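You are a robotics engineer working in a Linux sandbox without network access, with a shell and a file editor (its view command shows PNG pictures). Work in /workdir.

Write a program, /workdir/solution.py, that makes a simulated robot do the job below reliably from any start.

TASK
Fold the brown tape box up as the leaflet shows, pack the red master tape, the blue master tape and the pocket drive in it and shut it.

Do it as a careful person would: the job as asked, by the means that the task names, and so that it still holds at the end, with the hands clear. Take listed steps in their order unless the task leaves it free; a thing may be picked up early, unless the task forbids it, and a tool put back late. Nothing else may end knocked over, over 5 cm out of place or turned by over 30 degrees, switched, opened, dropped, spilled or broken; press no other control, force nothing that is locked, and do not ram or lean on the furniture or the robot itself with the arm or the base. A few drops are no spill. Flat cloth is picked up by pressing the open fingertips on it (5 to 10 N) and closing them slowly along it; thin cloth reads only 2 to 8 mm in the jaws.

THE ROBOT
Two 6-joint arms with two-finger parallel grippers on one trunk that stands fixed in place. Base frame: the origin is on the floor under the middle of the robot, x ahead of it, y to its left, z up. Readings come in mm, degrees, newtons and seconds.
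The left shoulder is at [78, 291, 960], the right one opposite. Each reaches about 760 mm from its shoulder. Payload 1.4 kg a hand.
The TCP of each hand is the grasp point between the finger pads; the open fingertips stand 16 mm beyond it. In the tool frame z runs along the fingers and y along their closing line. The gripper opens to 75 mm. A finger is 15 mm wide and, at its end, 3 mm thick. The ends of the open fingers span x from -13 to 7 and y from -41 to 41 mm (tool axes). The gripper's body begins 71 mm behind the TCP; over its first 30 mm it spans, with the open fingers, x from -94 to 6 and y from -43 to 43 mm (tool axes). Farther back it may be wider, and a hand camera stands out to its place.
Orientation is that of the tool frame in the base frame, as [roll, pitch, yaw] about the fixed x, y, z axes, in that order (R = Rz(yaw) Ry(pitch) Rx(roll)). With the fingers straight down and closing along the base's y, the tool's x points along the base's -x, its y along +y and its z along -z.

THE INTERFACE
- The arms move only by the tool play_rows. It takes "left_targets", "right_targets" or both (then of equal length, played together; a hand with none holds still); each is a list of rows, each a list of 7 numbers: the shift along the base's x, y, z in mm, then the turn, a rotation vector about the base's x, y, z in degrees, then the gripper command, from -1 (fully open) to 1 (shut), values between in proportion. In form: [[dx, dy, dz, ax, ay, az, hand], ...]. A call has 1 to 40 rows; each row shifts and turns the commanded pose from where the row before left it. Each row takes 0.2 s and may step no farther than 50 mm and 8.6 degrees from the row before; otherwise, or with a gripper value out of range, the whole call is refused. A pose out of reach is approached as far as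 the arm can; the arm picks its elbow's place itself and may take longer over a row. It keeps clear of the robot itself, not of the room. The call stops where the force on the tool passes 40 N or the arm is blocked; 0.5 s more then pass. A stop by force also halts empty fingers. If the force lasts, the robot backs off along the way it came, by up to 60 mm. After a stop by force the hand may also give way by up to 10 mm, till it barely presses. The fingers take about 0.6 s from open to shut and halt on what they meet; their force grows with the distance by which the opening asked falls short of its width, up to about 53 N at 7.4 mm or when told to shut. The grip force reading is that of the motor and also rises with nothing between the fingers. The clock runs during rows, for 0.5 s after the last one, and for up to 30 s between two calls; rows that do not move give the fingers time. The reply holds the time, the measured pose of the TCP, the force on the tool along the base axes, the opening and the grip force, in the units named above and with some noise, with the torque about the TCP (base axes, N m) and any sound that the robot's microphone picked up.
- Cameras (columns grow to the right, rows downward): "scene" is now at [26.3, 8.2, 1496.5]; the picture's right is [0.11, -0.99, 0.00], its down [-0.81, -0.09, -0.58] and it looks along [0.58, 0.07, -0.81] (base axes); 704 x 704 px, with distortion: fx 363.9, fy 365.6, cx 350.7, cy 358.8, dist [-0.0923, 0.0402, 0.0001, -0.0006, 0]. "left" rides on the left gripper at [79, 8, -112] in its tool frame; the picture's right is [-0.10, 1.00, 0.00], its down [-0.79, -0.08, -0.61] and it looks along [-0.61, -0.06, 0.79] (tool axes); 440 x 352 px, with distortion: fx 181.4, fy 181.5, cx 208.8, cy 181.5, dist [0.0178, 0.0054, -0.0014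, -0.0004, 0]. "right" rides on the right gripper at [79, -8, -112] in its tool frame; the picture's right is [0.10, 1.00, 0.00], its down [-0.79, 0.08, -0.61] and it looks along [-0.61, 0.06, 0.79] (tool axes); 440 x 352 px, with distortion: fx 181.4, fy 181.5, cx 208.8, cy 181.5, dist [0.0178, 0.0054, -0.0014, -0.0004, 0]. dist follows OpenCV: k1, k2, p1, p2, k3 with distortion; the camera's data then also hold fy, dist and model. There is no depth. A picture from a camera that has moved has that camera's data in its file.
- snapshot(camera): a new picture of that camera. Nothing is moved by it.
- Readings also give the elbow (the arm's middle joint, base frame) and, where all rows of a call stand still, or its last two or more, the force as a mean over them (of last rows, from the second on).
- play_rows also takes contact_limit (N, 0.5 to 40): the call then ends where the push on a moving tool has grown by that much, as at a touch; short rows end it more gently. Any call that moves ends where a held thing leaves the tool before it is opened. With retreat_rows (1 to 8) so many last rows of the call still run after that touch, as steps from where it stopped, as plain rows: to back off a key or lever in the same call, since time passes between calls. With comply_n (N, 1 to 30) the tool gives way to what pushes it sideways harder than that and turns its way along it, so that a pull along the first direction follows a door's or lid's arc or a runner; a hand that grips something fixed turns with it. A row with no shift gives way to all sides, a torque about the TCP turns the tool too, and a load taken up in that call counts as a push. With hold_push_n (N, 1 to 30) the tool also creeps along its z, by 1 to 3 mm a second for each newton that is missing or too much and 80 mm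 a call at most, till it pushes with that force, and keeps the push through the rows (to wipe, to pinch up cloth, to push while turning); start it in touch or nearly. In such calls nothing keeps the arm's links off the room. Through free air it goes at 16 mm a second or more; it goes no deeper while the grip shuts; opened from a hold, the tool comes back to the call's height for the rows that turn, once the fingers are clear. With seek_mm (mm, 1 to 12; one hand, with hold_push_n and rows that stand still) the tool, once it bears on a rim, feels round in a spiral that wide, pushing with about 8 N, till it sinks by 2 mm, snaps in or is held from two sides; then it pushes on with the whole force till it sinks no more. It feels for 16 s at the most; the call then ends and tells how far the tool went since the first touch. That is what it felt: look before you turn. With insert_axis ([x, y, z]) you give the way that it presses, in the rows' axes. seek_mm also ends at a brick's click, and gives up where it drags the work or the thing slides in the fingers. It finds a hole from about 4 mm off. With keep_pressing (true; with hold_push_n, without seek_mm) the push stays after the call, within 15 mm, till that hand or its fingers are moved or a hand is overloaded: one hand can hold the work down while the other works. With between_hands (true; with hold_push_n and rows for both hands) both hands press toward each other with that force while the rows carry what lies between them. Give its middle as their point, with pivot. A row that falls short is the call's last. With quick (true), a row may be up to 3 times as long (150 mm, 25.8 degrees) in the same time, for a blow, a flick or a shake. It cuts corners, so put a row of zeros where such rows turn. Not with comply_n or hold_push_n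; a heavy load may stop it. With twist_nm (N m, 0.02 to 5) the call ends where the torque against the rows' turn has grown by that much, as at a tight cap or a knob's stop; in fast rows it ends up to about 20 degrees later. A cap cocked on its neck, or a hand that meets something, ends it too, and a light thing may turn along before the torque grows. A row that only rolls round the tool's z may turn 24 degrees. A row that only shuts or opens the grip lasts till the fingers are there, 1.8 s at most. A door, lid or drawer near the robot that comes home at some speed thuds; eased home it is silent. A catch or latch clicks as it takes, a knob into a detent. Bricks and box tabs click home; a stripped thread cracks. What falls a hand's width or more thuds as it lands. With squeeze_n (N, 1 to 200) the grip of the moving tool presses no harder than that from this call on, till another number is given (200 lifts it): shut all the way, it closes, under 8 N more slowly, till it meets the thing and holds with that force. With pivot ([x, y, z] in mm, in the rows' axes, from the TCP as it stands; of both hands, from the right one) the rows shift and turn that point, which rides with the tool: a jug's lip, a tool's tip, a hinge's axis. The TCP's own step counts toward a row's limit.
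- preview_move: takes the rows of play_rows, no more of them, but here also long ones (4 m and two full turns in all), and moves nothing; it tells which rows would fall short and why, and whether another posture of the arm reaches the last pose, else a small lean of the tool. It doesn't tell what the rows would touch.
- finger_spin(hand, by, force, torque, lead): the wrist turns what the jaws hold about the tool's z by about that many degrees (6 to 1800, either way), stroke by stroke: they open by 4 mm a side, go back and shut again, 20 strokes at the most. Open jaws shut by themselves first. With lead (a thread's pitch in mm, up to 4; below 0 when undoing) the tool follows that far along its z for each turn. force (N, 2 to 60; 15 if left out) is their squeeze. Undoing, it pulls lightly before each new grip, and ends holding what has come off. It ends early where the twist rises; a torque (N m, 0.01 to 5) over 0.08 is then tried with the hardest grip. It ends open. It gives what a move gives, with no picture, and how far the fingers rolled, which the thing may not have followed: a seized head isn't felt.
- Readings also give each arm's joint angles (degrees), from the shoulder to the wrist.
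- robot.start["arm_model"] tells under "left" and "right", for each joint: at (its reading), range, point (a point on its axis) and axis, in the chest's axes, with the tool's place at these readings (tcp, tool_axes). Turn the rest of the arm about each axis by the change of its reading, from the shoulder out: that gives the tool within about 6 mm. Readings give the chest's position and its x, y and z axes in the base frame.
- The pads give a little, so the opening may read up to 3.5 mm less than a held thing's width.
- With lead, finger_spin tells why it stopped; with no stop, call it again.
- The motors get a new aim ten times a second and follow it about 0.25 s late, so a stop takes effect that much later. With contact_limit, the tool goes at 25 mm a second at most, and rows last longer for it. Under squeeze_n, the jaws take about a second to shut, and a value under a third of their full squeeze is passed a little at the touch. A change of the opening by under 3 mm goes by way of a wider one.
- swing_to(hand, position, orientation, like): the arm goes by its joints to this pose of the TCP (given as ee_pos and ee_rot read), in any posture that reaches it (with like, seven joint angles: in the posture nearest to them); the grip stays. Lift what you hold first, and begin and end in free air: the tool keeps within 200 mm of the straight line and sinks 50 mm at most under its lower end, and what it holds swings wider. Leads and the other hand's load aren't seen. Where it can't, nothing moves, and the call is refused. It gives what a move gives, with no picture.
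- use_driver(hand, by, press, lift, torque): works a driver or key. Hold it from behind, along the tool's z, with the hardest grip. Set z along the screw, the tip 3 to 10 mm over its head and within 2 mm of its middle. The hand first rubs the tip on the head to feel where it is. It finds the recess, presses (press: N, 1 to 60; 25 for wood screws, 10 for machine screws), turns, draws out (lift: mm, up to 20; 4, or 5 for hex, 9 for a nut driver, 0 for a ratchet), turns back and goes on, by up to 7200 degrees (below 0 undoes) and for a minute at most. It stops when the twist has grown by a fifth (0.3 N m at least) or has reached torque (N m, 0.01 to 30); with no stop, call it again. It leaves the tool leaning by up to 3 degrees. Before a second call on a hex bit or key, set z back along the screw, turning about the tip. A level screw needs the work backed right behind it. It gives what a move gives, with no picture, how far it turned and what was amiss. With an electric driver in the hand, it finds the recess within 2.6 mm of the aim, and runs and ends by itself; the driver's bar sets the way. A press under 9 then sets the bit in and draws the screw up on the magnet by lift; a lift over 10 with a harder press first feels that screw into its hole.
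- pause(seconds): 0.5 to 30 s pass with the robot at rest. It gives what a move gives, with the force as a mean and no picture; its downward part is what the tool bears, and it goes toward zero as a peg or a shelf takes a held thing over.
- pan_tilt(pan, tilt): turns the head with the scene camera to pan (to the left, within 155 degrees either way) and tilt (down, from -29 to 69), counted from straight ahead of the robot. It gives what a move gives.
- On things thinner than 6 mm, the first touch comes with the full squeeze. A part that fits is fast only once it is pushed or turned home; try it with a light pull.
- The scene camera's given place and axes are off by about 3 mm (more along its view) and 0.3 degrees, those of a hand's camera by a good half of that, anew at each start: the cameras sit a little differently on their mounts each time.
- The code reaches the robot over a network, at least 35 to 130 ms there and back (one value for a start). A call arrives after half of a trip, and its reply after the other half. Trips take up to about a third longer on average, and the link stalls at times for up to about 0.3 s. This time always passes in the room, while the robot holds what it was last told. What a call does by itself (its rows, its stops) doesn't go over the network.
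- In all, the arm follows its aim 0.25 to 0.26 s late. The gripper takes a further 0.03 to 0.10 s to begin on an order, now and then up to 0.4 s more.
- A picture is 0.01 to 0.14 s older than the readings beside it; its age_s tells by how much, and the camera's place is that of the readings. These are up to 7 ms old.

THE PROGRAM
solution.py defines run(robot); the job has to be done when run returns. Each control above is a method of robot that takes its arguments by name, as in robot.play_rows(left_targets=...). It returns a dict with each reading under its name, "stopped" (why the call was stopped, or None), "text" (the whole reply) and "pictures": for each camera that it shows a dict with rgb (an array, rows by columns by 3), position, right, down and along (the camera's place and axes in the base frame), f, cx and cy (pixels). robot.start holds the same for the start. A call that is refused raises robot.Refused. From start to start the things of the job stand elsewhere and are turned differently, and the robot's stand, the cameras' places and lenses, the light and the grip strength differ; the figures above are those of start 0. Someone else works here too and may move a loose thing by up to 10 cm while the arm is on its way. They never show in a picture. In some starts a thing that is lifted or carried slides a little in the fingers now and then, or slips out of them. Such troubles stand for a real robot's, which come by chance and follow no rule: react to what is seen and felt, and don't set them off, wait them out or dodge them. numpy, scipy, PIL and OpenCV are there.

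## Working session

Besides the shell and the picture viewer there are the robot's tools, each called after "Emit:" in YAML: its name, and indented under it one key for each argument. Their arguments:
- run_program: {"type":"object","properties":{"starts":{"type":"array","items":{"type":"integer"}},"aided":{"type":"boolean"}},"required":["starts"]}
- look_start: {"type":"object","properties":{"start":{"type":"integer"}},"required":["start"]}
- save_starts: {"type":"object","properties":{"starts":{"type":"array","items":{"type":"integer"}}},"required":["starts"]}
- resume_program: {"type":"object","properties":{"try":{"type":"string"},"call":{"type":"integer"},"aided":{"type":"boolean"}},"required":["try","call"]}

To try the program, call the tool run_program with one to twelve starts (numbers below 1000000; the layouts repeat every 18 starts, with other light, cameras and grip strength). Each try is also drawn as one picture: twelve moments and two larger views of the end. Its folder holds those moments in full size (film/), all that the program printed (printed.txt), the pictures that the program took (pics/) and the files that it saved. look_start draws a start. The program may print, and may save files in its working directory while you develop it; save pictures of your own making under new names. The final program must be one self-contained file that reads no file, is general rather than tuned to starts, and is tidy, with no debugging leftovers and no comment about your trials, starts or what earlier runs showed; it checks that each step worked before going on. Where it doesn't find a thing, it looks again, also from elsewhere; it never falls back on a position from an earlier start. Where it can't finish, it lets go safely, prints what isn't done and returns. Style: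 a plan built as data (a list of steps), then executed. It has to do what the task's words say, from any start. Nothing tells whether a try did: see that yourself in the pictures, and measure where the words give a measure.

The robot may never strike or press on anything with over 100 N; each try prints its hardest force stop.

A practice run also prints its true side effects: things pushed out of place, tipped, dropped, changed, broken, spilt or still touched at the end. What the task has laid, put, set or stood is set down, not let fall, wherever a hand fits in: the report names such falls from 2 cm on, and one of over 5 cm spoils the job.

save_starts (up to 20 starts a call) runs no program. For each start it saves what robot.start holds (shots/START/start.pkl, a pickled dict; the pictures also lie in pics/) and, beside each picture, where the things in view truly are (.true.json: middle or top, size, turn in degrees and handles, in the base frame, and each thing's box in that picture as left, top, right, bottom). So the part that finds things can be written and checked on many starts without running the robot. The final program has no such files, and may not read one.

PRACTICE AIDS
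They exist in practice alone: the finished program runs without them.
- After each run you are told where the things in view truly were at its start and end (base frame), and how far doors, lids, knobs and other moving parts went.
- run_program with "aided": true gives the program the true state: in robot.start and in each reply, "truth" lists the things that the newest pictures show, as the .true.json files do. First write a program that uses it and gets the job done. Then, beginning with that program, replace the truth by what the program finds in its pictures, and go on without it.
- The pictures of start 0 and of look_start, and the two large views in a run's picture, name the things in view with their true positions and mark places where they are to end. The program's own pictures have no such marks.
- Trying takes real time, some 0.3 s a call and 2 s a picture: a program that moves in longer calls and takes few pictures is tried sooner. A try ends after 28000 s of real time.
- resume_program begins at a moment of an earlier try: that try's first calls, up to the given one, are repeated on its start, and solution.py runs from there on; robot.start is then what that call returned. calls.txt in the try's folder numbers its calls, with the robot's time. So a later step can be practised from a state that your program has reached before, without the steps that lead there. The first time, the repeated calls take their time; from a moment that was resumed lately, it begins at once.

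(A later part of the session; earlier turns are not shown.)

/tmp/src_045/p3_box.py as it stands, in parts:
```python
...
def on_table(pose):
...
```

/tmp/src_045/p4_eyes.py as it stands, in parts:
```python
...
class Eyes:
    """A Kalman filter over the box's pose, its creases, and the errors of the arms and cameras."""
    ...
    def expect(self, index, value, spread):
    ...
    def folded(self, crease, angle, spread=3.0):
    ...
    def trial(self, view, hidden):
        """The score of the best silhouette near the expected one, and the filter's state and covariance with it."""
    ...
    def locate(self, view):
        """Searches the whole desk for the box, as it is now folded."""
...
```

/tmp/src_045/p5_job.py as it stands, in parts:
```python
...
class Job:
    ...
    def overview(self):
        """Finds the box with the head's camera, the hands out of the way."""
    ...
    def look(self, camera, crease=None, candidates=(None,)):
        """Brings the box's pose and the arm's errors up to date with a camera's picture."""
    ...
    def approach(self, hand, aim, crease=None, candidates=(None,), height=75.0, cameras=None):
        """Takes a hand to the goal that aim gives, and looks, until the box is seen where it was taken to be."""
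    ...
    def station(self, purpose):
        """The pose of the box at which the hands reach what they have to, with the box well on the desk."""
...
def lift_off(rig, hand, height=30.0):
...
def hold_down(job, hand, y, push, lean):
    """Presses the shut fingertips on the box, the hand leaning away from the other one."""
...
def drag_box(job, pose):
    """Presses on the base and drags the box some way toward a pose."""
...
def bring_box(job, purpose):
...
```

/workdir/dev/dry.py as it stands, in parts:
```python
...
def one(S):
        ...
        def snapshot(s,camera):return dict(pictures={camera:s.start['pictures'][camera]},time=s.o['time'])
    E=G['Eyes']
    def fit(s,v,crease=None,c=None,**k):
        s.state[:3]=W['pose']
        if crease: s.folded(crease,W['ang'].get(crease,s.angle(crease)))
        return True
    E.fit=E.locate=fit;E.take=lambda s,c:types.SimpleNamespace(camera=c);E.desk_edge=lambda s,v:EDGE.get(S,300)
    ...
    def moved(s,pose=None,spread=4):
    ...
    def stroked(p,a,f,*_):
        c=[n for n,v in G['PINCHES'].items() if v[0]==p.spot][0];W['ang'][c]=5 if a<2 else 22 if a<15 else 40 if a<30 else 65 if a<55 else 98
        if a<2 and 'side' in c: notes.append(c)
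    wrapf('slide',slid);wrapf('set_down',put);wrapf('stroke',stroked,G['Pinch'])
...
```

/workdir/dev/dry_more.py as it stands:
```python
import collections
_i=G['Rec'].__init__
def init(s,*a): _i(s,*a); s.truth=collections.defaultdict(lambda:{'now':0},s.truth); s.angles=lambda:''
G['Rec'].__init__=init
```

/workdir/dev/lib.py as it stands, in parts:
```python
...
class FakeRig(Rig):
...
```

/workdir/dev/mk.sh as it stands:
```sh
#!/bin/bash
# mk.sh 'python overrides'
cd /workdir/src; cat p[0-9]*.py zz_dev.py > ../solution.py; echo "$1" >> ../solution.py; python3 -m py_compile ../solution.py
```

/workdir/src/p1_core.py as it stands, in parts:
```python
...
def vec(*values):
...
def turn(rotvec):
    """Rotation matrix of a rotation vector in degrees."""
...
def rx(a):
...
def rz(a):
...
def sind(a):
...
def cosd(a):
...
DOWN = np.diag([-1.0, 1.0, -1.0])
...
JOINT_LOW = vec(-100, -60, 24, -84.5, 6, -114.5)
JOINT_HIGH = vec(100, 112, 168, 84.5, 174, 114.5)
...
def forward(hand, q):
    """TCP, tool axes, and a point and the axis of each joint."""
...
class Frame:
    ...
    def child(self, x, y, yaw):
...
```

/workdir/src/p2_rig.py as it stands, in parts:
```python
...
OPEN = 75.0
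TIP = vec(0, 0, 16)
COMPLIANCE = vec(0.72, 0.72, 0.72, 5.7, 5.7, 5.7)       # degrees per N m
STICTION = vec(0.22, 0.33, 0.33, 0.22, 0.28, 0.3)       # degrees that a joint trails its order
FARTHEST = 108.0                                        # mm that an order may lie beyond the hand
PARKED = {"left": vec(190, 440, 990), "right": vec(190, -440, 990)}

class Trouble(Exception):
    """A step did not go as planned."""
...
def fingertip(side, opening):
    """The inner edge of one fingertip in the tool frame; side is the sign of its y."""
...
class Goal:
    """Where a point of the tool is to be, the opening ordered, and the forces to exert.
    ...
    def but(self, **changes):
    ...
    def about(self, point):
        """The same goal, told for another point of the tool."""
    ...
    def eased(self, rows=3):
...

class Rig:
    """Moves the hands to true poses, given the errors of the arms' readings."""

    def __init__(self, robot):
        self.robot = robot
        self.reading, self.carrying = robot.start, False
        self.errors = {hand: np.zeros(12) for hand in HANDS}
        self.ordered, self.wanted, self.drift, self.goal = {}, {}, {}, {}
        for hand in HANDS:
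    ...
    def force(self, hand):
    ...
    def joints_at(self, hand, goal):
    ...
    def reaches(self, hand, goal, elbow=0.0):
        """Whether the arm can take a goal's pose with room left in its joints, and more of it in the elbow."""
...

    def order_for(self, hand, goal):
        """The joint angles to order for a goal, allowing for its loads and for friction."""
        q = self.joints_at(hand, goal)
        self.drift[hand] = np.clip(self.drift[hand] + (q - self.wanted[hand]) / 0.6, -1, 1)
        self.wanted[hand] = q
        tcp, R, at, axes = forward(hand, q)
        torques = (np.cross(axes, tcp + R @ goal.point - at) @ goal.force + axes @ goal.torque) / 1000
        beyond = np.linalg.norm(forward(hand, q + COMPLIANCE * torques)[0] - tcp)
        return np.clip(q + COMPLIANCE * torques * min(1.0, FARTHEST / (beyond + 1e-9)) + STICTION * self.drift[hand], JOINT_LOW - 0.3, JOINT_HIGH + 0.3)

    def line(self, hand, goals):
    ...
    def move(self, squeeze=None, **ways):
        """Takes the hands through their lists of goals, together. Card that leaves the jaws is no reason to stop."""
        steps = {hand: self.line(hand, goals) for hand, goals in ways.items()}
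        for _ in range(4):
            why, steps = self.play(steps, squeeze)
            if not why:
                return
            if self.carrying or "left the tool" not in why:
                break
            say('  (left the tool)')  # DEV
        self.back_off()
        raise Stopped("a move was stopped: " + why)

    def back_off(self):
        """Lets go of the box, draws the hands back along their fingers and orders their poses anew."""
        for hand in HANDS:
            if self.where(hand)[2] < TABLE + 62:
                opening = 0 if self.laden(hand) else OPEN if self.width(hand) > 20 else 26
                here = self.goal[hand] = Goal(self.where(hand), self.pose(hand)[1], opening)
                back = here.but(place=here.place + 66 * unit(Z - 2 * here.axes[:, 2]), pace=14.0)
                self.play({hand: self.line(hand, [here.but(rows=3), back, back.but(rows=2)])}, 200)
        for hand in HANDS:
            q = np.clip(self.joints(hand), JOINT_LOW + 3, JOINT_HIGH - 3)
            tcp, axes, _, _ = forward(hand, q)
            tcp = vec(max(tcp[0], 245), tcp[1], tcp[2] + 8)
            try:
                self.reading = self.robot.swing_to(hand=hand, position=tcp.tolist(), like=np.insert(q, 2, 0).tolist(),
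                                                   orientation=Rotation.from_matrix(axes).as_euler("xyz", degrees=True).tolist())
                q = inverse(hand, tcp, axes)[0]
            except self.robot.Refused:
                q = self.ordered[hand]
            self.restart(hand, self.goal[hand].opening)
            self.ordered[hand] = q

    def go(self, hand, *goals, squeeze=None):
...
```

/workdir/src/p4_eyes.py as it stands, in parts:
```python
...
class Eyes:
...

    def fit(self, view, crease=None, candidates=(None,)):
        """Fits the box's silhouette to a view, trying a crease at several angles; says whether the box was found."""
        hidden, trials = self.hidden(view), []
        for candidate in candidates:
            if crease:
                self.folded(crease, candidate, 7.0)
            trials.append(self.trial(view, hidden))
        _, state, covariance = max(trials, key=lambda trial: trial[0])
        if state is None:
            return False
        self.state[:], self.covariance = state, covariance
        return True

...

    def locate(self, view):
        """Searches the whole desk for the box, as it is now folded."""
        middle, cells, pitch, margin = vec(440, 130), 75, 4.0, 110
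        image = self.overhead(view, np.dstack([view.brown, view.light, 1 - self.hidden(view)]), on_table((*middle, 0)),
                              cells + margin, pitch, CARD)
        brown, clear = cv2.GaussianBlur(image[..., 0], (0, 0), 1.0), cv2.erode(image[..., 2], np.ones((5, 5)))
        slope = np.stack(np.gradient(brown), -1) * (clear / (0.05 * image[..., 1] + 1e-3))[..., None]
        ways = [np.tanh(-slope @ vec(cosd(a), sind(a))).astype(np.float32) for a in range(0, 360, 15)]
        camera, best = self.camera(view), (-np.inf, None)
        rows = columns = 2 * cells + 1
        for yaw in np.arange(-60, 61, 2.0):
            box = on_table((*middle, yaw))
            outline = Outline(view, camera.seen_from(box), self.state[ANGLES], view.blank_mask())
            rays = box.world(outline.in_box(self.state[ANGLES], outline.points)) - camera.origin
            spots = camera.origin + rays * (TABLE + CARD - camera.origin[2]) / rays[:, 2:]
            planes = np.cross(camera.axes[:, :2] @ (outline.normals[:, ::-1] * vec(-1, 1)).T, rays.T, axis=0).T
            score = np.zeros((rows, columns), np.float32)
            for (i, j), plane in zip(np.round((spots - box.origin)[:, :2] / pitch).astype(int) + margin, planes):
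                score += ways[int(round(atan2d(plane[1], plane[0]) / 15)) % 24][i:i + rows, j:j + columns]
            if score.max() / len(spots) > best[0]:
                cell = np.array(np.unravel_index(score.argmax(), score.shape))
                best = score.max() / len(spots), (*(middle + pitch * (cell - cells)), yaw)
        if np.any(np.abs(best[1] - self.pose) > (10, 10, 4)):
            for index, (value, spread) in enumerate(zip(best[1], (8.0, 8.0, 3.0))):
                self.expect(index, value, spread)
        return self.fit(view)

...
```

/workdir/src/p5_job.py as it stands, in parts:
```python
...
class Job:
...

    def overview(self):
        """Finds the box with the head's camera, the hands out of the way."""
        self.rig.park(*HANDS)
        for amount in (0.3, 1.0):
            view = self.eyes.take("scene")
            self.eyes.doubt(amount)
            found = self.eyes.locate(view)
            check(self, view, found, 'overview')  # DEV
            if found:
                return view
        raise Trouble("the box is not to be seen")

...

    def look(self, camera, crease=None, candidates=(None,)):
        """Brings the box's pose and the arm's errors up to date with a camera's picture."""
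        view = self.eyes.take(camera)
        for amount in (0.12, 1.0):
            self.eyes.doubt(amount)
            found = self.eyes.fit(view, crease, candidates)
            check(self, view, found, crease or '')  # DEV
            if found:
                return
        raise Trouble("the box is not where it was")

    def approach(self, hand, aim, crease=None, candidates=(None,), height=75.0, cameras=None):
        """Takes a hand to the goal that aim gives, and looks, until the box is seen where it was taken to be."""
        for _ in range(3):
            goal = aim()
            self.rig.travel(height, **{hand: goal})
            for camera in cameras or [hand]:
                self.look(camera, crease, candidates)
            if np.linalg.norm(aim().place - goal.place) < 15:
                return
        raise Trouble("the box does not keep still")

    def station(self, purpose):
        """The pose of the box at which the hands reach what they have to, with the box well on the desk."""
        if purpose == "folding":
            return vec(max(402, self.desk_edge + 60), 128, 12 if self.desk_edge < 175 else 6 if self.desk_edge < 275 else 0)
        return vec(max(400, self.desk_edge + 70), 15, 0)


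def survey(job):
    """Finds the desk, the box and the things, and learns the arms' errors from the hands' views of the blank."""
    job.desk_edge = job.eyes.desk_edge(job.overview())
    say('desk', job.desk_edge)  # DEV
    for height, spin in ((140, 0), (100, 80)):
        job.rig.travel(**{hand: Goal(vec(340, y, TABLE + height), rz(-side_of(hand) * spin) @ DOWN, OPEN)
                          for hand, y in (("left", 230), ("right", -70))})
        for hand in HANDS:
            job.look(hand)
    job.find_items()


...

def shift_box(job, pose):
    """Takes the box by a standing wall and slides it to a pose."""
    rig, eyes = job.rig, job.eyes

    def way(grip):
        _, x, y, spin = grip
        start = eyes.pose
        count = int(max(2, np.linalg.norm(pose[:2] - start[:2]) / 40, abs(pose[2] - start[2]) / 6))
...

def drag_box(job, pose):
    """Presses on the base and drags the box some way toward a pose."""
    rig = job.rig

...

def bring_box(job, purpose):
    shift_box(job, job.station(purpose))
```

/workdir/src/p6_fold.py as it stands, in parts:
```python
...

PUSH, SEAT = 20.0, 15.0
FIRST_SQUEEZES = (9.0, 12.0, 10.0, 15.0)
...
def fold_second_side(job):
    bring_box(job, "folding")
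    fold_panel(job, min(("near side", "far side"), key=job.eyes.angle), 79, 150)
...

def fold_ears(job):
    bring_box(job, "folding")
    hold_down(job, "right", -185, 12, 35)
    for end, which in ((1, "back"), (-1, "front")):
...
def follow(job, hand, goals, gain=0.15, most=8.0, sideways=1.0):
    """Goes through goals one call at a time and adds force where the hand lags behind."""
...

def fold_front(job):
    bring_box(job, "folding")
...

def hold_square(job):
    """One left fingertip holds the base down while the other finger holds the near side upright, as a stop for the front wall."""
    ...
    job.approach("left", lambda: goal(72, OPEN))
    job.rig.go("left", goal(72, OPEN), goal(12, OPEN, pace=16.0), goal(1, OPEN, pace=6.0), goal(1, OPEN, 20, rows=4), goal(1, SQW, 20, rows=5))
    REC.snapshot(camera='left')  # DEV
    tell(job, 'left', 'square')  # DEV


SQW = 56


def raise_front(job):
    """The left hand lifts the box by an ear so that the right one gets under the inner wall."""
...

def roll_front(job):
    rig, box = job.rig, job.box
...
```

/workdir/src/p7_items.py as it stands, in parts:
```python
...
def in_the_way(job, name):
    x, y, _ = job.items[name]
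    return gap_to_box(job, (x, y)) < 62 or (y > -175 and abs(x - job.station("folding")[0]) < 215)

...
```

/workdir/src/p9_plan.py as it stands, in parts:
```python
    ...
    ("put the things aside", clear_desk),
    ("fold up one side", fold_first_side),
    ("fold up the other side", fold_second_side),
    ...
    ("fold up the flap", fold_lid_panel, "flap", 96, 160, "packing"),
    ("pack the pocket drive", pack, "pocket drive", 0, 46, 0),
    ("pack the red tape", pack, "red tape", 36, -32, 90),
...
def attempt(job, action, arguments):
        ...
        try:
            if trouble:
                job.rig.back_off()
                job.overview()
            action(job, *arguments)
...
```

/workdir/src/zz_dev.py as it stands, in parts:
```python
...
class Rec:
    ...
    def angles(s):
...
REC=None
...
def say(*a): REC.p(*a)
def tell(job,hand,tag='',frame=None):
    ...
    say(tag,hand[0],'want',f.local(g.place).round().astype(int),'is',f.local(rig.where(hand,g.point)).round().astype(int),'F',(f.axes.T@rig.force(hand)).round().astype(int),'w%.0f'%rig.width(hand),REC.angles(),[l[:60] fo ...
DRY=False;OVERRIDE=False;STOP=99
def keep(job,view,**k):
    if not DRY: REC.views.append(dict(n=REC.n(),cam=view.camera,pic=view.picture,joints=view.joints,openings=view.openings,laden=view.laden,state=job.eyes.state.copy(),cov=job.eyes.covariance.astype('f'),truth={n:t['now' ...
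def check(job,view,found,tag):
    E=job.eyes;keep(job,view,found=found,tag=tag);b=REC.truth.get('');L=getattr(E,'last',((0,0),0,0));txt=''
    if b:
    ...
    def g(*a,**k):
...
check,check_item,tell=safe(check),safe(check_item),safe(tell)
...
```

View /workdir/pics/a.png

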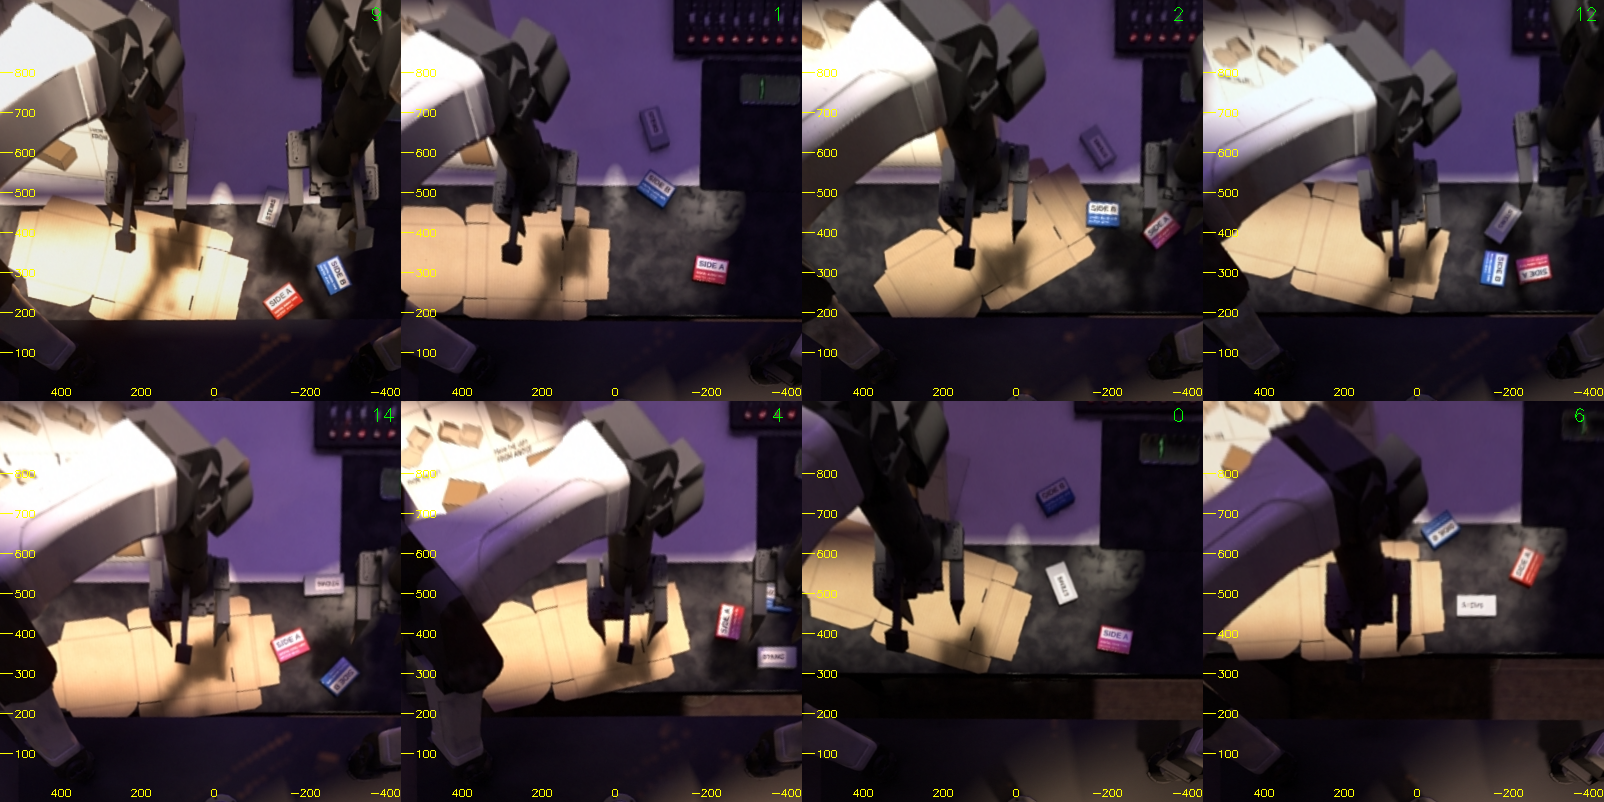

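```bash
cd /workdir; cp -r src /tmp/src_048; rm dev/dry_more.py; python3 - <<'E'
import re
p='src/p6_fold.py';s=open(p).read()
a=s.index('PUSH, SEAT');b=s.index('def fold_ears')
s=s[:a]+'''PUSH, SEAT, STEEP = 20.0, 13.0, 52.0
FIRST_STROKE = (12.0, 18.0, 9.0)
PINCHES = {"far side": ((91.5, 10, 0), 51.5, -90), "near side": ((-91.5, -10, 180), 51.5, -90),
           "far wing": ((86.5, 255, 0), 43.5, -90), "near wing": ((-86.5, 255, 180), 43.5, -90),
           "flap": ((-20, 331, 90), 40.0, 0)}


class Pinch:
    """Folds a panel with one hand: one fingertip presses the card inside the crease, the other takes the panel's edge."""

    def __init__(self, job, crease):
        self.job, self.rig, self.hand, self.crease = job, job.rig, "left", crease
        self.spot, self.span, self.spin = PINCHES[crease]

    def goal(self, inset, tilt, width, order, push=0.0, inward=0.0, outer=0.0, height=0.0, box=None, **timing):
        """The inner fingertip stands inset from the crease; the hand leans inward by tilt."""
        box = box or self.job.box
        frame, upright = box.child(*self.spot), box.axes @ rz(self.spin) @ DOWN
        out, along = frame.axes[:, 0], frame.axes[:, 1]
        tips = [fingertip(side * np.sign(upright[:, 1] @ out), width) for side in (-1, 1)]
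        return Goal(frame.at(-inset, 0, height), turn(-tilt * along) @ upright, order, tips[0],
                    [(tips[0], -push * Z - inward * out), (tips[1], -outer * Z)], **timing)

    def lookout(self, angle):
        """From where the hand's camera tells best how steep the panel stands."""
        return self.goal(15 if angle < STEEP else 60, 0, OPEN, OPEN, height=72)

    def lean(self, box):
        """How far the hand can lean in a stroke with the box at a place; 0 if it cannot work there."""
        can = lambda inset, tilt, width, push: self.rig.exerts(self.hand, self.goal(inset, tilt, width, width, push, box=box))
        if not all(can(inset, -3, OPEN, push) for inset in (19, 50) for push in (0, PUSH)):
            return 0.0
        return next((tilt for tilt in np.arange(53, 26, -2.0) if can(21, tilt, 50, 12)), 0.0)

    def well_placed(self):
        job = self.job
        on_desk = job.box.child(*self.spot).origin[0] > job.desk_edge + 4
        return on_desk and self.lean(job.box) >= max(27, self.lean(on_table(job.station(self.crease))) - 6)

    def width_for(self, inset, bend, tilt):
        """The opening at which the outer finger holds the panel at an angle, by its edge or, farther on, by its face."""
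        if bend <= 90 + tilt:
            return self.span * cosd(bend - tilt) + inset * cosd(tilt) + 1.5 * sind(bend - 2 * tilt)
        return (inset * sind(bend) + 1.5 * cosd(bend) + 1.5) / sind(bend - tilt)

    def stroke(self, angle, final):
        """Bends a panel on from the angle at which it stands; gives the angles at which it may stand afterwards."""
        inset = min(60.0, OPEN - 5 - self.span * cosd(angle) - 7 * np.clip((angle - 15) / 30, 0, 1))
        seat, tilt = self.goal(inset, -3, OPEN, OPEN), self.lean(self.job.box)
        self.rig.go(self.hand, seat.but(place=seat.place + 72 * Z), seat.but(place=seat.place + 9 * Z, pace=16.0), seat.but(pace=5.0),
                    self.goal(inset, -3, OPEN, OPEN, SEAT, outer=4.0 * (angle < 8), rows=3), squeeze=200)
        if angle < STEEP:
            outcomes = self.lift(angle, inset, tilt)
        else:
            tilt = min(tilt, 35.0)
            outcomes = self.press_over(angle, inset, tilt, final)
        self.leave(inset, tilt)
        return outcomes

    def lift(self, angle, inset, tilt):
        """Squeezes a low panel's edge lightly and raises it by leaning the hand; the jaws follow it as it comes up."""
        rig, hand, way = self.rig, self.hand, []
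        squeeze, push, pace = FIRST_STROKE if angle < 10 else (10.0, 18.0, 9.0)
        order = max(6.0, self.width_for(inset, 148, tilt))
        shut = self.goal(inset, -3, inset + self.span * cosd(angle), order, SEAT, 1, 3.0 * (angle < 8))
        rig.goal[hand] = rig.goal[hand].but(opening=order)
        rig.go(hand, shut.but(rows=3), shut.but(rows=1), squeeze=11)
        w0 = rig.width(hand)  # DEV
        for lean in np.linspace(-3, tilt, 2 + int(tilt / 8)):
            bend = lean + np.degrees(np.arcsin(min(0.96, sind(angle) + inset / self.span * sind(lean))))
            way.append(self.goal(inset, lean, self.width_for(inset, bend, lean), order, np.interp(lean, (10, 40), (push, 12)), 1, pace=pace))
        rig.go(hand, way[0].but(rows=2), *way[1:], way[-1].but(rows=3), squeeze=squeeze)
        held = rig.width(hand) > order + 6
        if held or angle > 20:
            rig.go(hand, way[-1].but(rows=10))
        say('  lift from %.0f tilt %.0f: w %.0f>%.0f' % (angle, tilt, w0, rig.width(hand)), REC.angles())  # DEV
        if rig.width(hand) > order + 6:
            bend = tilt + max(10, np.degrees(np.arccos(min(1, (rig.width(hand) + 4) / self.span))))
            return 0.6 * (bend - 13) + vec(0, -8, 8)
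        return vec(angle + 4, angle + 14, 72) if angle > 15 else vec(angle + 4, angle + 14)

    def press_over(self, angle, inset, tilt, final):
        """Pushes a steep panel far over with the outer finger and holds it there for a while."""
        rig, hand, way = self.rig, self.hand, []
        for bend in np.r_[np.linspace(angle + 10, 75 + tilt, 5), np.linspace(90 + tilt, final, 4)]:
            lean = np.clip(bend - 65, 0, tilt)
            width = min(OPEN, self.width_for(inset, bend, lean))
            way.append(self.goal(inset, lean, width, width - 1, PUSH, 3, pace=12.0))
        rig.go(hand, *way, way[-1].but(rows=24))
        say('  over from %.0f w %.0f/%.0f' % (angle, rig.width(hand), way[-1].opening), REC.angles())  # DEV
        return vec(max(angle, 82), angle, 95)

    def leave(self, inset, tilt):
        """Opens the jaws as the hand comes upright, so that the panel springs back freely."""
        width = self.rig.width(self.hand)
        self.rig.goal[self.hand] = self.goal(inset, tilt, width, width, -0.8 * self.rig.goal[self.hand].force[2])
        self.rig.go(self.hand, self.goal(inset, tilt / 2, OPEN, OPEN, 6.0, rows=4, pace=16.0),
                    self.goal(inset, 0, OPEN, OPEN, rows=2, pace=16.0), self.goal(inset, -3, OPEN, OPEN, height=9),
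                    self.goal(inset, -3, OPEN, OPEN, height=72), squeeze=200)


def fold_panel(job, crease, target, final):
    """Bends a panel over, stroke by stroke and in the end to final degrees, until it stays at an angle when let go."""
    pinch, eyes = Pinch(job, crease), job.eyes
    outcomes, full_strokes = [max(0.0, eyes.angle(crease))], 0
    for _ in range(24):
        if not pinch.well_placed():
            bring_box(job, crease, pinch.well_placed)
        job.approach(pinch.hand, lambda: pinch.lookout(outcomes[0]), [{crease: angle} for angle in outcomes], cameras=("scene", pinch.hand))
        angle = max(0.0, eyes.angle(crease))
        if angle >= target - 3 * max(0, full_strokes - 1):
            return
        outcomes = [angle]
        if pinch.well_placed():
            try:
                outcomes = pinch.stroke(angle, final + 4 * min(2, full_strokes))
                full_strokes += angle >= STEEP
            except Stopped as error:
                say('  stopped', str(error)[20:70], REC.angles())  # DEV
                outcomes = np.arange(angle, 90, 12.0)
            eyes.moved()
    raise Trouble("the %s does not stay up" % crease)


'''+s[b:]
s=s.replace('bring_box(job, "folding")','bring_box(job, "walls")')
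a=s.index('def fold_front');b=s.index('def hold_square')
s=s[:a]+'''FRONT_LOCKED = {"front wall": 90, "wall top": 90, "inner wall": 90, "near front ear": 90, "far front ear": 90}
FRONT_SPRUNG = {"front wall": 50, "wall top": 30, "inner wall": 48}


def fold_front(job):
    """Stands the front wall up and rolls the inner wall down over the ears until its tabs lock."""
    rig, eyes = job.rig, job.eyes
    if eyes.angle("front wall") > 75:
        return
    bring_box(job, "walls")
    flat = eyes.angle("front wall") < 20
    if flat:
        raise_front(job)
    hold_square(job)
    try:
        (stand_front if flat else catch_front)(job)
        roll_front(job)
        rig.go("left", rig.goal["left"].but(opening=OPEN, rows=2))
        lift_off(rig, "left", 70)
    finally:
        eyes.moved()
        job.overview([FRONT_LOCKED, FRONT_SPRUNG])
    if eyes.angle("front wall") < 75:
        raise Trouble("the inner wall did not lock")


'''+s[b:]
s=s.replace('''goal(1, SQW, 20, rows=5))
    REC.snapshot(camera='left')  # DEV
    tell(job, 'left', 'square')  # DEV


SQW = 56
''','''goal(1, 56, 20, rows=5))
''')
a=s.index('def roll_front')
s=s[:a]+'''def pushing_front(job, wall, direction, lean, width, force, lever=40.0, slant=0.0):
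    """The inner fingertip on the inner wall, which points along direction, with the front wall at the angle wall."""
    along = lambda angle: vec(0, -cosd(angle), sind(angle))
    point = fingertip(1, width + 3)
    place = vec(-10, -97, 1.5) + 51 * along(wall) + 2.5 * along(wall + min(90, 1.5 * (direction - wall))) + lever * along(direction)
    return Goal(job.box.at(*(place - 3 * along(direction + 90))), job.box.axes @ rx(lean) @ DOWN, width, point,
                [(point, force * job.box.axes @ along(direction + 90 + slant))], pace=12.0)


def stand_front(job):
    """Raises the front wall, with the inner wall, from beneath."""
    job.rig.go("right", *[pushing_front(job, angle, angle, lean, width, 3, 38) for angle, lean, width in
                          ((8, 52, 0), (20, 52, 0), (32, 48, 0), (44, 42, 0), (56, 35, 10), (68, 35, 30), (80, 35, 50), (92, 35, 62))])
    tell(job, 'right', 'up')  # DEV
    follow(job, "right", [pushing_front(job, 90, 115, 30, 62, 6.5, 42), pushing_front(job, 90, 135, 24, 62, 6.5, 42, 10)], sideways=0.5)


def catch_front(job):
    """Pushes a front wall that has sprung back upright again."""
    wall = job.eyes.angle("front wall")
    direction = wall + job.eyes.angle("wall top") + job.eyes.angle("inner wall")
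    first = pushing_front(job, wall, direction - 25, 30, 62, 0, 36)
    job.approach("right", lambda: first.but(place=first.place + 30 * Z), height=100.0)
    job.rig.go("right", first)
    follow(job, "right", [pushing_front(job, wall + (90 - wall) * share, direction + (150 - direction) * share, 30 - 10 * share, 62, 6.5, 36)
                          for share in (0.0, 0.35, 0.7, 1.0)], sideways=0.5)


def roll_front(job):
    """Presses the inner wall over and down, then shuts the jaws on both walls."""
    rig, box = job.rig, job.box
    follow(job, "right", [pushing_front(job, 90, direction, lean, width, 7, lever, slant) for direction, lean, width, lever, slant in
                          ((155, 18, 62, 40, 20), (172, 12, 60, 38, 8), (188, 9, 54, 36, -8))], sideways=0.5)

    def closing(width, height, push, lean):
        outer, inner = fingertip(-1, width), fingertip(1, width)
        return Goal(box.at(-10, -99, height), box.axes @ rx(lean) @ DOWN, width, outer, [(inner, -push * Z), (outer, 2 * box.axes @ Y)], pace=8.0)
    follow(job, "right", [closing(*stage) for stage in ((44, 40, 8, 8), (35, 36, 11, 6), (28, 28, 11, 3), (20, 20, 7, 0))], sideways=0.0)
    shut = closing(9, 17, 3, 0).but(opening=0)
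    rig.go("right", shut.but(rows=3), shut.but(rows=5))
    tell(job, 'right', 'shut')  # DEV
    rig.go("right", closing(9, 17, 14, 0).but(opening=0, rows=4), shut.but(rows=3))
    tell(job, 'right', 'down')  # DEV
    loose = shut.eased().about(TIP).but(opening=26)
    rig.go("right", loose, loose.but(place=loose.place + 70 * Z, pace=25.0, rows=1))
    tell(job, 'right', 'off')  # DEV
'''
s=s.replace('''hold_down(job, "right", -185, 12, 35)''','''hold_down(job, "right", -190, 12, 42)''')
open(p,'w').write(s)

p='src/p2_rig.py';s=open(p).read()
s=s.replace('''    def order_for(self''','''    def exerts(self, hand, goal):
        """Whether the arm can also be ordered as far beyond a goal as its loads ask, clear of the robot's body."""
        q = self.joints_at(hand, goal)
        order = q + bending(hand, q, goal)
        return (self.reaches(hand, goal, 10) and bool(np.all(order > JOINT_LOW - 2) and np.all(order < JOINT_HIGH + 2))
                and forward(hand, order)[0][0] > NEAREST)

    def order_for(self''')
s=s.replace('''        tcp, R, at, axes = forward(hand, q)
        torques = (np.cross(axes, tcp + R @ goal.point - at) @ goal.force + axes @ goal.torque) / 1000
        beyond = np.linalg.norm(forward(hand, q + COMPLIANCE * torques)[0] - tcp)
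        return np.clip(q + COMPLIANCE * torques * min(1.0, FARTHEST / (beyond + 1e-9)) + STICTION * self.drift[hand], JOINT_LOW - 0.3, JOINT_HIGH + 0.3)
''','''        return np.clip(q + bending(hand, q, goal) + STICTION * self.drift[hand], JOINT_LOW - 0.3, JOINT_HIGH + 0.3)
''')
s=s.replace('''class Rig:''','''def bending(hand, q, goal):
    """By how much a goal's loads bend the joints at the angles q."""
    tcp, R, at, axes = forward(hand, q)
    bend = COMPLIANCE * (np.cross(axes, tcp + R @ goal.point - at) @ goal.force + axes @ goal.torque) / 1000
    return bend * min(1.0, FARTHEST / (np.linalg.norm(forward(hand, q + bend)[0] - tcp) + 1e-9))


class Rig:''')
s=s.replace('''PARKED =''','''NEAREST = 245.0                                         # the least x to which a low hand is ordered
PARKED =''').replace('max(tcp[0], 245)','max(tcp[0], NEAREST)')
open(p,'w').write(s)

p='src/p4_eyes.py';s=open(p).read()
s=s.replace('''    def fit(self, view, crease=None, candidates=(None,)):
        """Fits the box's silhouette to a view, trying a crease at several angles; says whether the box was found."""
        hidden, trials = self.hidden(view), []
        for candidate in candidates:
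            if crease:
                self.folded(crease, candidate, 7.0)
            trials.append(self.trial(view, hidden))
''','''    def fit(self, view, guesses=({},)):
        """Fits the box's silhouette to a view, for each guess at the angles of creases; says whether the box was found."""
        hidden, trials, before = self.hidden(view), [], (self.state.copy(), self.covariance.copy())
        for guess in guesses:
            for crease, angle in guess.items():
                self.folded(crease, angle, 7.0)
            trials.append(self.trial(view, hidden))
            self.state[:], self.covariance = before[0], before[1].copy()
''')
s=s.replace('def locate(self, view):','def locate(self, view, guesses):').replace('''                self.expect(index, value, spread)
        return self.fit(view)''','''                self.expect(index, value, spread)
        return self.fit(view, guesses)''')
open(p,'w').write(s)

p='src/p5_job.py';s=open(p).read()
s=s.replace('def overview(self):','def overview(self, guesses=({},)):').replace('self.eyes.locate(view)','self.eyes.locate(view, guesses)').replace("check(self, view, found, 'overview')","check(self, view, found, guesses, 'overview')")
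s=s.replace('def look(self, camera, crease=None, candidates=(None,)):','def look(self, camera, guesses=({},)):').replace('self.eyes.fit(view, crease, candidates)','self.eyes.fit(view, guesses)').replace("check(self, view, found, crease or '')","check(self, view, found, guesses)")
s=s.replace('aim, crease=None, candidates=(None,), height','aim, guesses=({},), height').replace('self.look(camera, crease, candidates)','self.look(camera, guesses)')
a=s.index('        if purpose == "folding"');b=s.index('def survey')
s=s[:a]+'''        edge = self.desk_edge
        near = max(305, edge + 16)
        return vec(*{"far side": (max(395, edge + 60), 140, 18),
                     "near side": (near + 82, 130, 22),
                     "walls": (max(402, edge + 60), 128, 12 if edge < 175 else 6 if edge < 275 else 0),
                     "far wing": (max(388, edge + 80), 20, 8),
                     "near wing": (near + 121, 10, 8),
                     "flap": (max(410, edge + 90), 10, 4),
                     "packing": (max(400, edge + 70), 15, 0)}[purpose])


'''+s[b:]
s=s.replace('''def shift_box(job, pose):
    """Takes the box by a standing wall and slides it to a pose."""
    rig, eyes = job.rig, job.eyes
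''','''def bring_box(job, purpose, good=None):
    """Slides the box toward its pose for a purpose until it lies well."""
    pose = job.station(purpose)
    for _ in range(7):
        if good() if good else np.all(np.abs(job.eyes.pose - pose) < (9, 14, 3.5)):
            return
        if not shift_box(job, pose):
            drag_box(job, pose)
        say('  moved', REC.angles())  # DEV
    raise Trouble("the box would not slide into place")


def shift_box(job, pose):
    """Takes the box by a standing wall and slides it to a pose; says whether there was a wall within reach."""
    rig, eyes = job.rig, job.eyes
''')
a=s.index('    for _ in range(4):\n        if np.all(np.abs(eyes.pose');b=s.index('def drag_box')
s=s[:a]+'''    grip = next((grip for grip in grips if all(rig.reaches(grip[0], goal, 8) and goal.place[0] > 255 for goal in way(grip))), None)
    if grip is None:
        return False
    hand, over = grip[0], lambda: way(grip)[0].but(place=way(grip)[0].place + 45 * Z, opening=40)
    job.approach(hand, over)
    path = way(grip)
    rig.go(hand, over(), path[0].but(opening=40))
    rig.go(hand, path[0], path[0].but(rows=3), *path[1:], path[-1].but(rows=2))
    rig.go(hand, path[-1].but(opening=40, rows=2), path[-1].but(opening=40, place=path[-1].place + 45 * Z))
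    eyes.moved(pose, 6.0)
    job.overview()
    return True


'''+s[b:]
s=s[:s.index('\n\ndef bring_box(job, purpose):\n    shift_box')]
open(p,'w').write(s)

p='src/p7_items.py';s=open(p).read();s=s.replace('job.station("folding")','job.station("walls")');open(p,'w').write(s)
p='src/p9_plan.py';s=open(p).read()
a=s.index('    ("fold up one side"');b=s.index('    ("pack the pocket')
s=s[:a]+'''    ("fold up the far side", fold_panel, "far side", 79, 150),
    ("fold up the near side", fold_panel, "near side", 79, 150),
    ("fold in the ears", fold_ears),
    ("roll and lock the front wall", fold_front),
    ("fold up the far wing", fold_panel, "far wing", 88, 158),
    ("fold up the near wing", fold_panel, "near wing", 88, 158),
    ("fold up the flap", fold_panel, "flap", 96, 164),
'''+s[b:]
s=s.replace('''        if trouble:
            job.rig.back_off()
            print("Not''','''        if trouble and GO_ON: continue  # DEV
        if trouble:
            job.rig.back_off()
            print("Not''')
open(p,'w').write(s)
p='src/zz_dev.py';s=open(p).read()
s=s.replace('DRY=False;','DRY=False;GO_ON=False;').replace('''def check(job,view,found,tag):
    E=job.eyes;keep(job,view,found=found,tag=tag);''','''def check(job,view,found,guesses,tag=''):
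    tag=tag or next(iter(guesses[0]),'');E=job.eyes;keep(job,view,found=found,tag=tag,guesses=guesses,prior=job.eyes.before);''')
s+='''_doubt=Eyes.doubt
def doubt(self,amount): _doubt(self,amount);self.before=(self.state.copy(),self.covariance.astype('f'))
Eyes.doubt=doubt
'''
open(p,'w').write(s)
p='dev/dry.py';s=open(p).read()
s=s.replace('''    def fit(s,v,crease=None,c=None,**k):
        s.state[:3]=W['pose']
        if crease: s.folded(crease,W['ang'].get(crease,s.angle(crease)))
''','''    def fit(s,v,g=({},),**k):
        s.state[:3]=W['pose']
        for crease,a in g[0].items(): s.folded(crease,W['ang'].get(crease,a))
''').replace("if a<2 and 'side' in c: notes.append(c)","if a<2: notes.append('%s:%d'%(G['SHORT'][c],p.lean(p.job.box)))")
open(p,'w').write(s)
E
dev/mk.sh ''; time python3 dev/dry.py
```

```text
0  784 drag dragbox fS:53 nS:43 fW:53 nW:43 fl:53 put put drag put {}
1  704 drag fS:53 nS:45 fW:53 {} TROUBLE the box would not slide into place 
2  694 put fS:53 nS:41 fW:53 {} TROUBLE the box would not slide into place 
3  756 put put dragbox fS:53 nS:37 fW:53 nW:43 fl:53 put put put {}
4  690 dragbox fS:53 nS:41 fW:53 {} TROUBLE the box would not slide into place 
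5  795 put drag dragbox fS:53 nS:43 fW:53 nW:43 fl:53 put put drag put {}
6  798 put drag dragbox fS:53 nS:35 fW:53 nW:35 fl:53 put drag put put {'rows_for:r': [4, 0], 'rows_for:l': [4, 0]}
7  757 put drag dragbox fS:53 nS:37 fW:53 nW:43 fl:53 put put put {}
8  741 drag put drag fS:53 nS:45 fW:53 {} TROUBLE the box would not slide into place 
9  712 drag put fS:53 nS:45 fW:53 {} TROUBLE the box would not slide into place 
10  767 drag dragbox dragbox fS:53 nS:43 fW:53 nW:43 fl:53 put put put {}
11  725 put drag fS:53 nS:45 fW:53 {} TROUBLE the box would not slide into place 
12  685 fS:53 nS:45 fW:53 {} TROUBLE the box would not slide into place 
13  769 dragbox dragbox fS:53 nS:41 fW:53 nW:43 fl:53 drag put put put {}
14  704 put fS:53 nS:45 fW:53 {} TROUBLE the box would not slide into place 
15  776 put dragbox dragbox fS:53 nS:43 fW:53 nW:43 fl:53 put put drag put {}
16  711 put put fS:53 nS:39 fW:53 {} TROUBLE the box would not slide into place 
17  794 dragbox dragbox fS:53 nS:35 fW:53 nW:35 fl:53 drag drag put put put {'rows_for:r': [4, 0], 'rows_for:l': [4, 0]}
real	2m28.727s
user	2m27.471s
sys	0m0.215s
```

```bash
cd /workdir; python3 dev/dry.py 12; tail -22 /tmp/dry/log.txt; cat > /tmp/st2.py <<'E'
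import sys;sys.path.insert(0,'/workdir/dev')
from lib import *
import types
for f in('p5_job','p6_fold'): exec(open(f'/workdir/src/{f}.py').read())
rig=FakeRig();E=Eyes(rig);job=types.SimpleNamespace(rig=rig,eyes=E)
for c,y,yaw in(('near wing',10,8),('near wing',-20,8),('near wing',0,14),('near side',130,22)):
  p=Pinch(job,c);print(c,y,yaw,[(int(on_table((x,y,yaw)).child(*p.spot).origin[0]),int(p.lean(on_table((x,y,yaw))))) for x in range(360,500,10)])
E
python3 /tmp/st2.py
```

```text
12  685 fS:53 nS:45 fW:53 {} TROUBLE the box would not slide into place 
#177   moved 
#182   moved 
#187   moved 
#187 TROUBLE the box would not slide into place 
#195   moved 
#200   moved 
#205   moved 
#210   moved 
#215   moved 
#220   moved 
#225   moved 
#225 TROUBLE the box would not slide into place 
#233   moved 
#238   moved 
#243   moved 
#248   moved 
#253   moved 
#258   moved 
#263   moved 
#263 TROUBLE the box would not slide into place 
#265 END 
#265 wall 0 sim 685.4000000000017
near wing 10 8 [(238, 0), (248, 0), (258, 0), (268, 0), (278, 0), (288, 0), (298, 0), (308, 45), (318, 43), (328, 41), (338, 39), (348, 39), (358, 37), (368, 35)]
near wing -20 8 [(238, 0), (248, 0), (258, 0), (268, 0), (278, 0), (288, 0), (298, 0), (308, 43), (318, 43), (328, 41), (338, 39), (348, 37), (358, 37), (368, 35)]
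near wing 0 14 [(214, 0), (224, 0), (234, 0), (244, 0), (254, 0), (264, 0), (274, 0), (284, 0), (294, 0), (304, 45), (314, 43), (324, 43), (334, 41), (344, 39)]
near side 130 22 [(278, 0), (288, 49), (298, 47), (308, 45), (318, 43), (328, 41), (338, 39), (348, 37), (358, 35), (368, 35), (378, 33), (388, 29), (398, 27), (408, 0)]
```

```bash
cd /workdir; sed -i 's/^NEAREST = 245.0 /NEAREST = 239.0 /' src/p2_rig.py; sed -i 's/max(tcp\[0\], NEAREST)/max(tcp[0], NEAREST + 6)/' src/p2_rig.py
sed -i 's/near = max(305, edge + 16)/near = max(310, edge + 16)/; s/"near side": (near + 82, 130, 22)/"near side": (near + 80, 130, 22)/; s/"near wing": (near + 121, 10, 8)/"near wing": (near + 138, 5, 12)/' src/p5_job.py
dev/mk.sh ''; python3 dev/dry.py 12 4 17;  dev/mk.sh 'OVERRIDE=2;GO_ON=True;ATTEMPTS=2;FIRST_STROKE={4:(12,18,9),12:(15,20,9),0:(12,18,16),17:(15,20,16)}.get(START,FIRST_STROKE)'
```

```text
12  721 fS:53 nS:45 fW:53 nW:45 fl:53 put put put {}
4  724 dragbox fS:53 nS:41 fW:53 nW:45 fl:53 put put put {}
17  795 dragbox dragbox fS:53 nS:35 fW:53 nW:35 fl:53 drag drag put put put {'rows_for:r': [4, 0], 'rows_for:l': [4, 0]}
```

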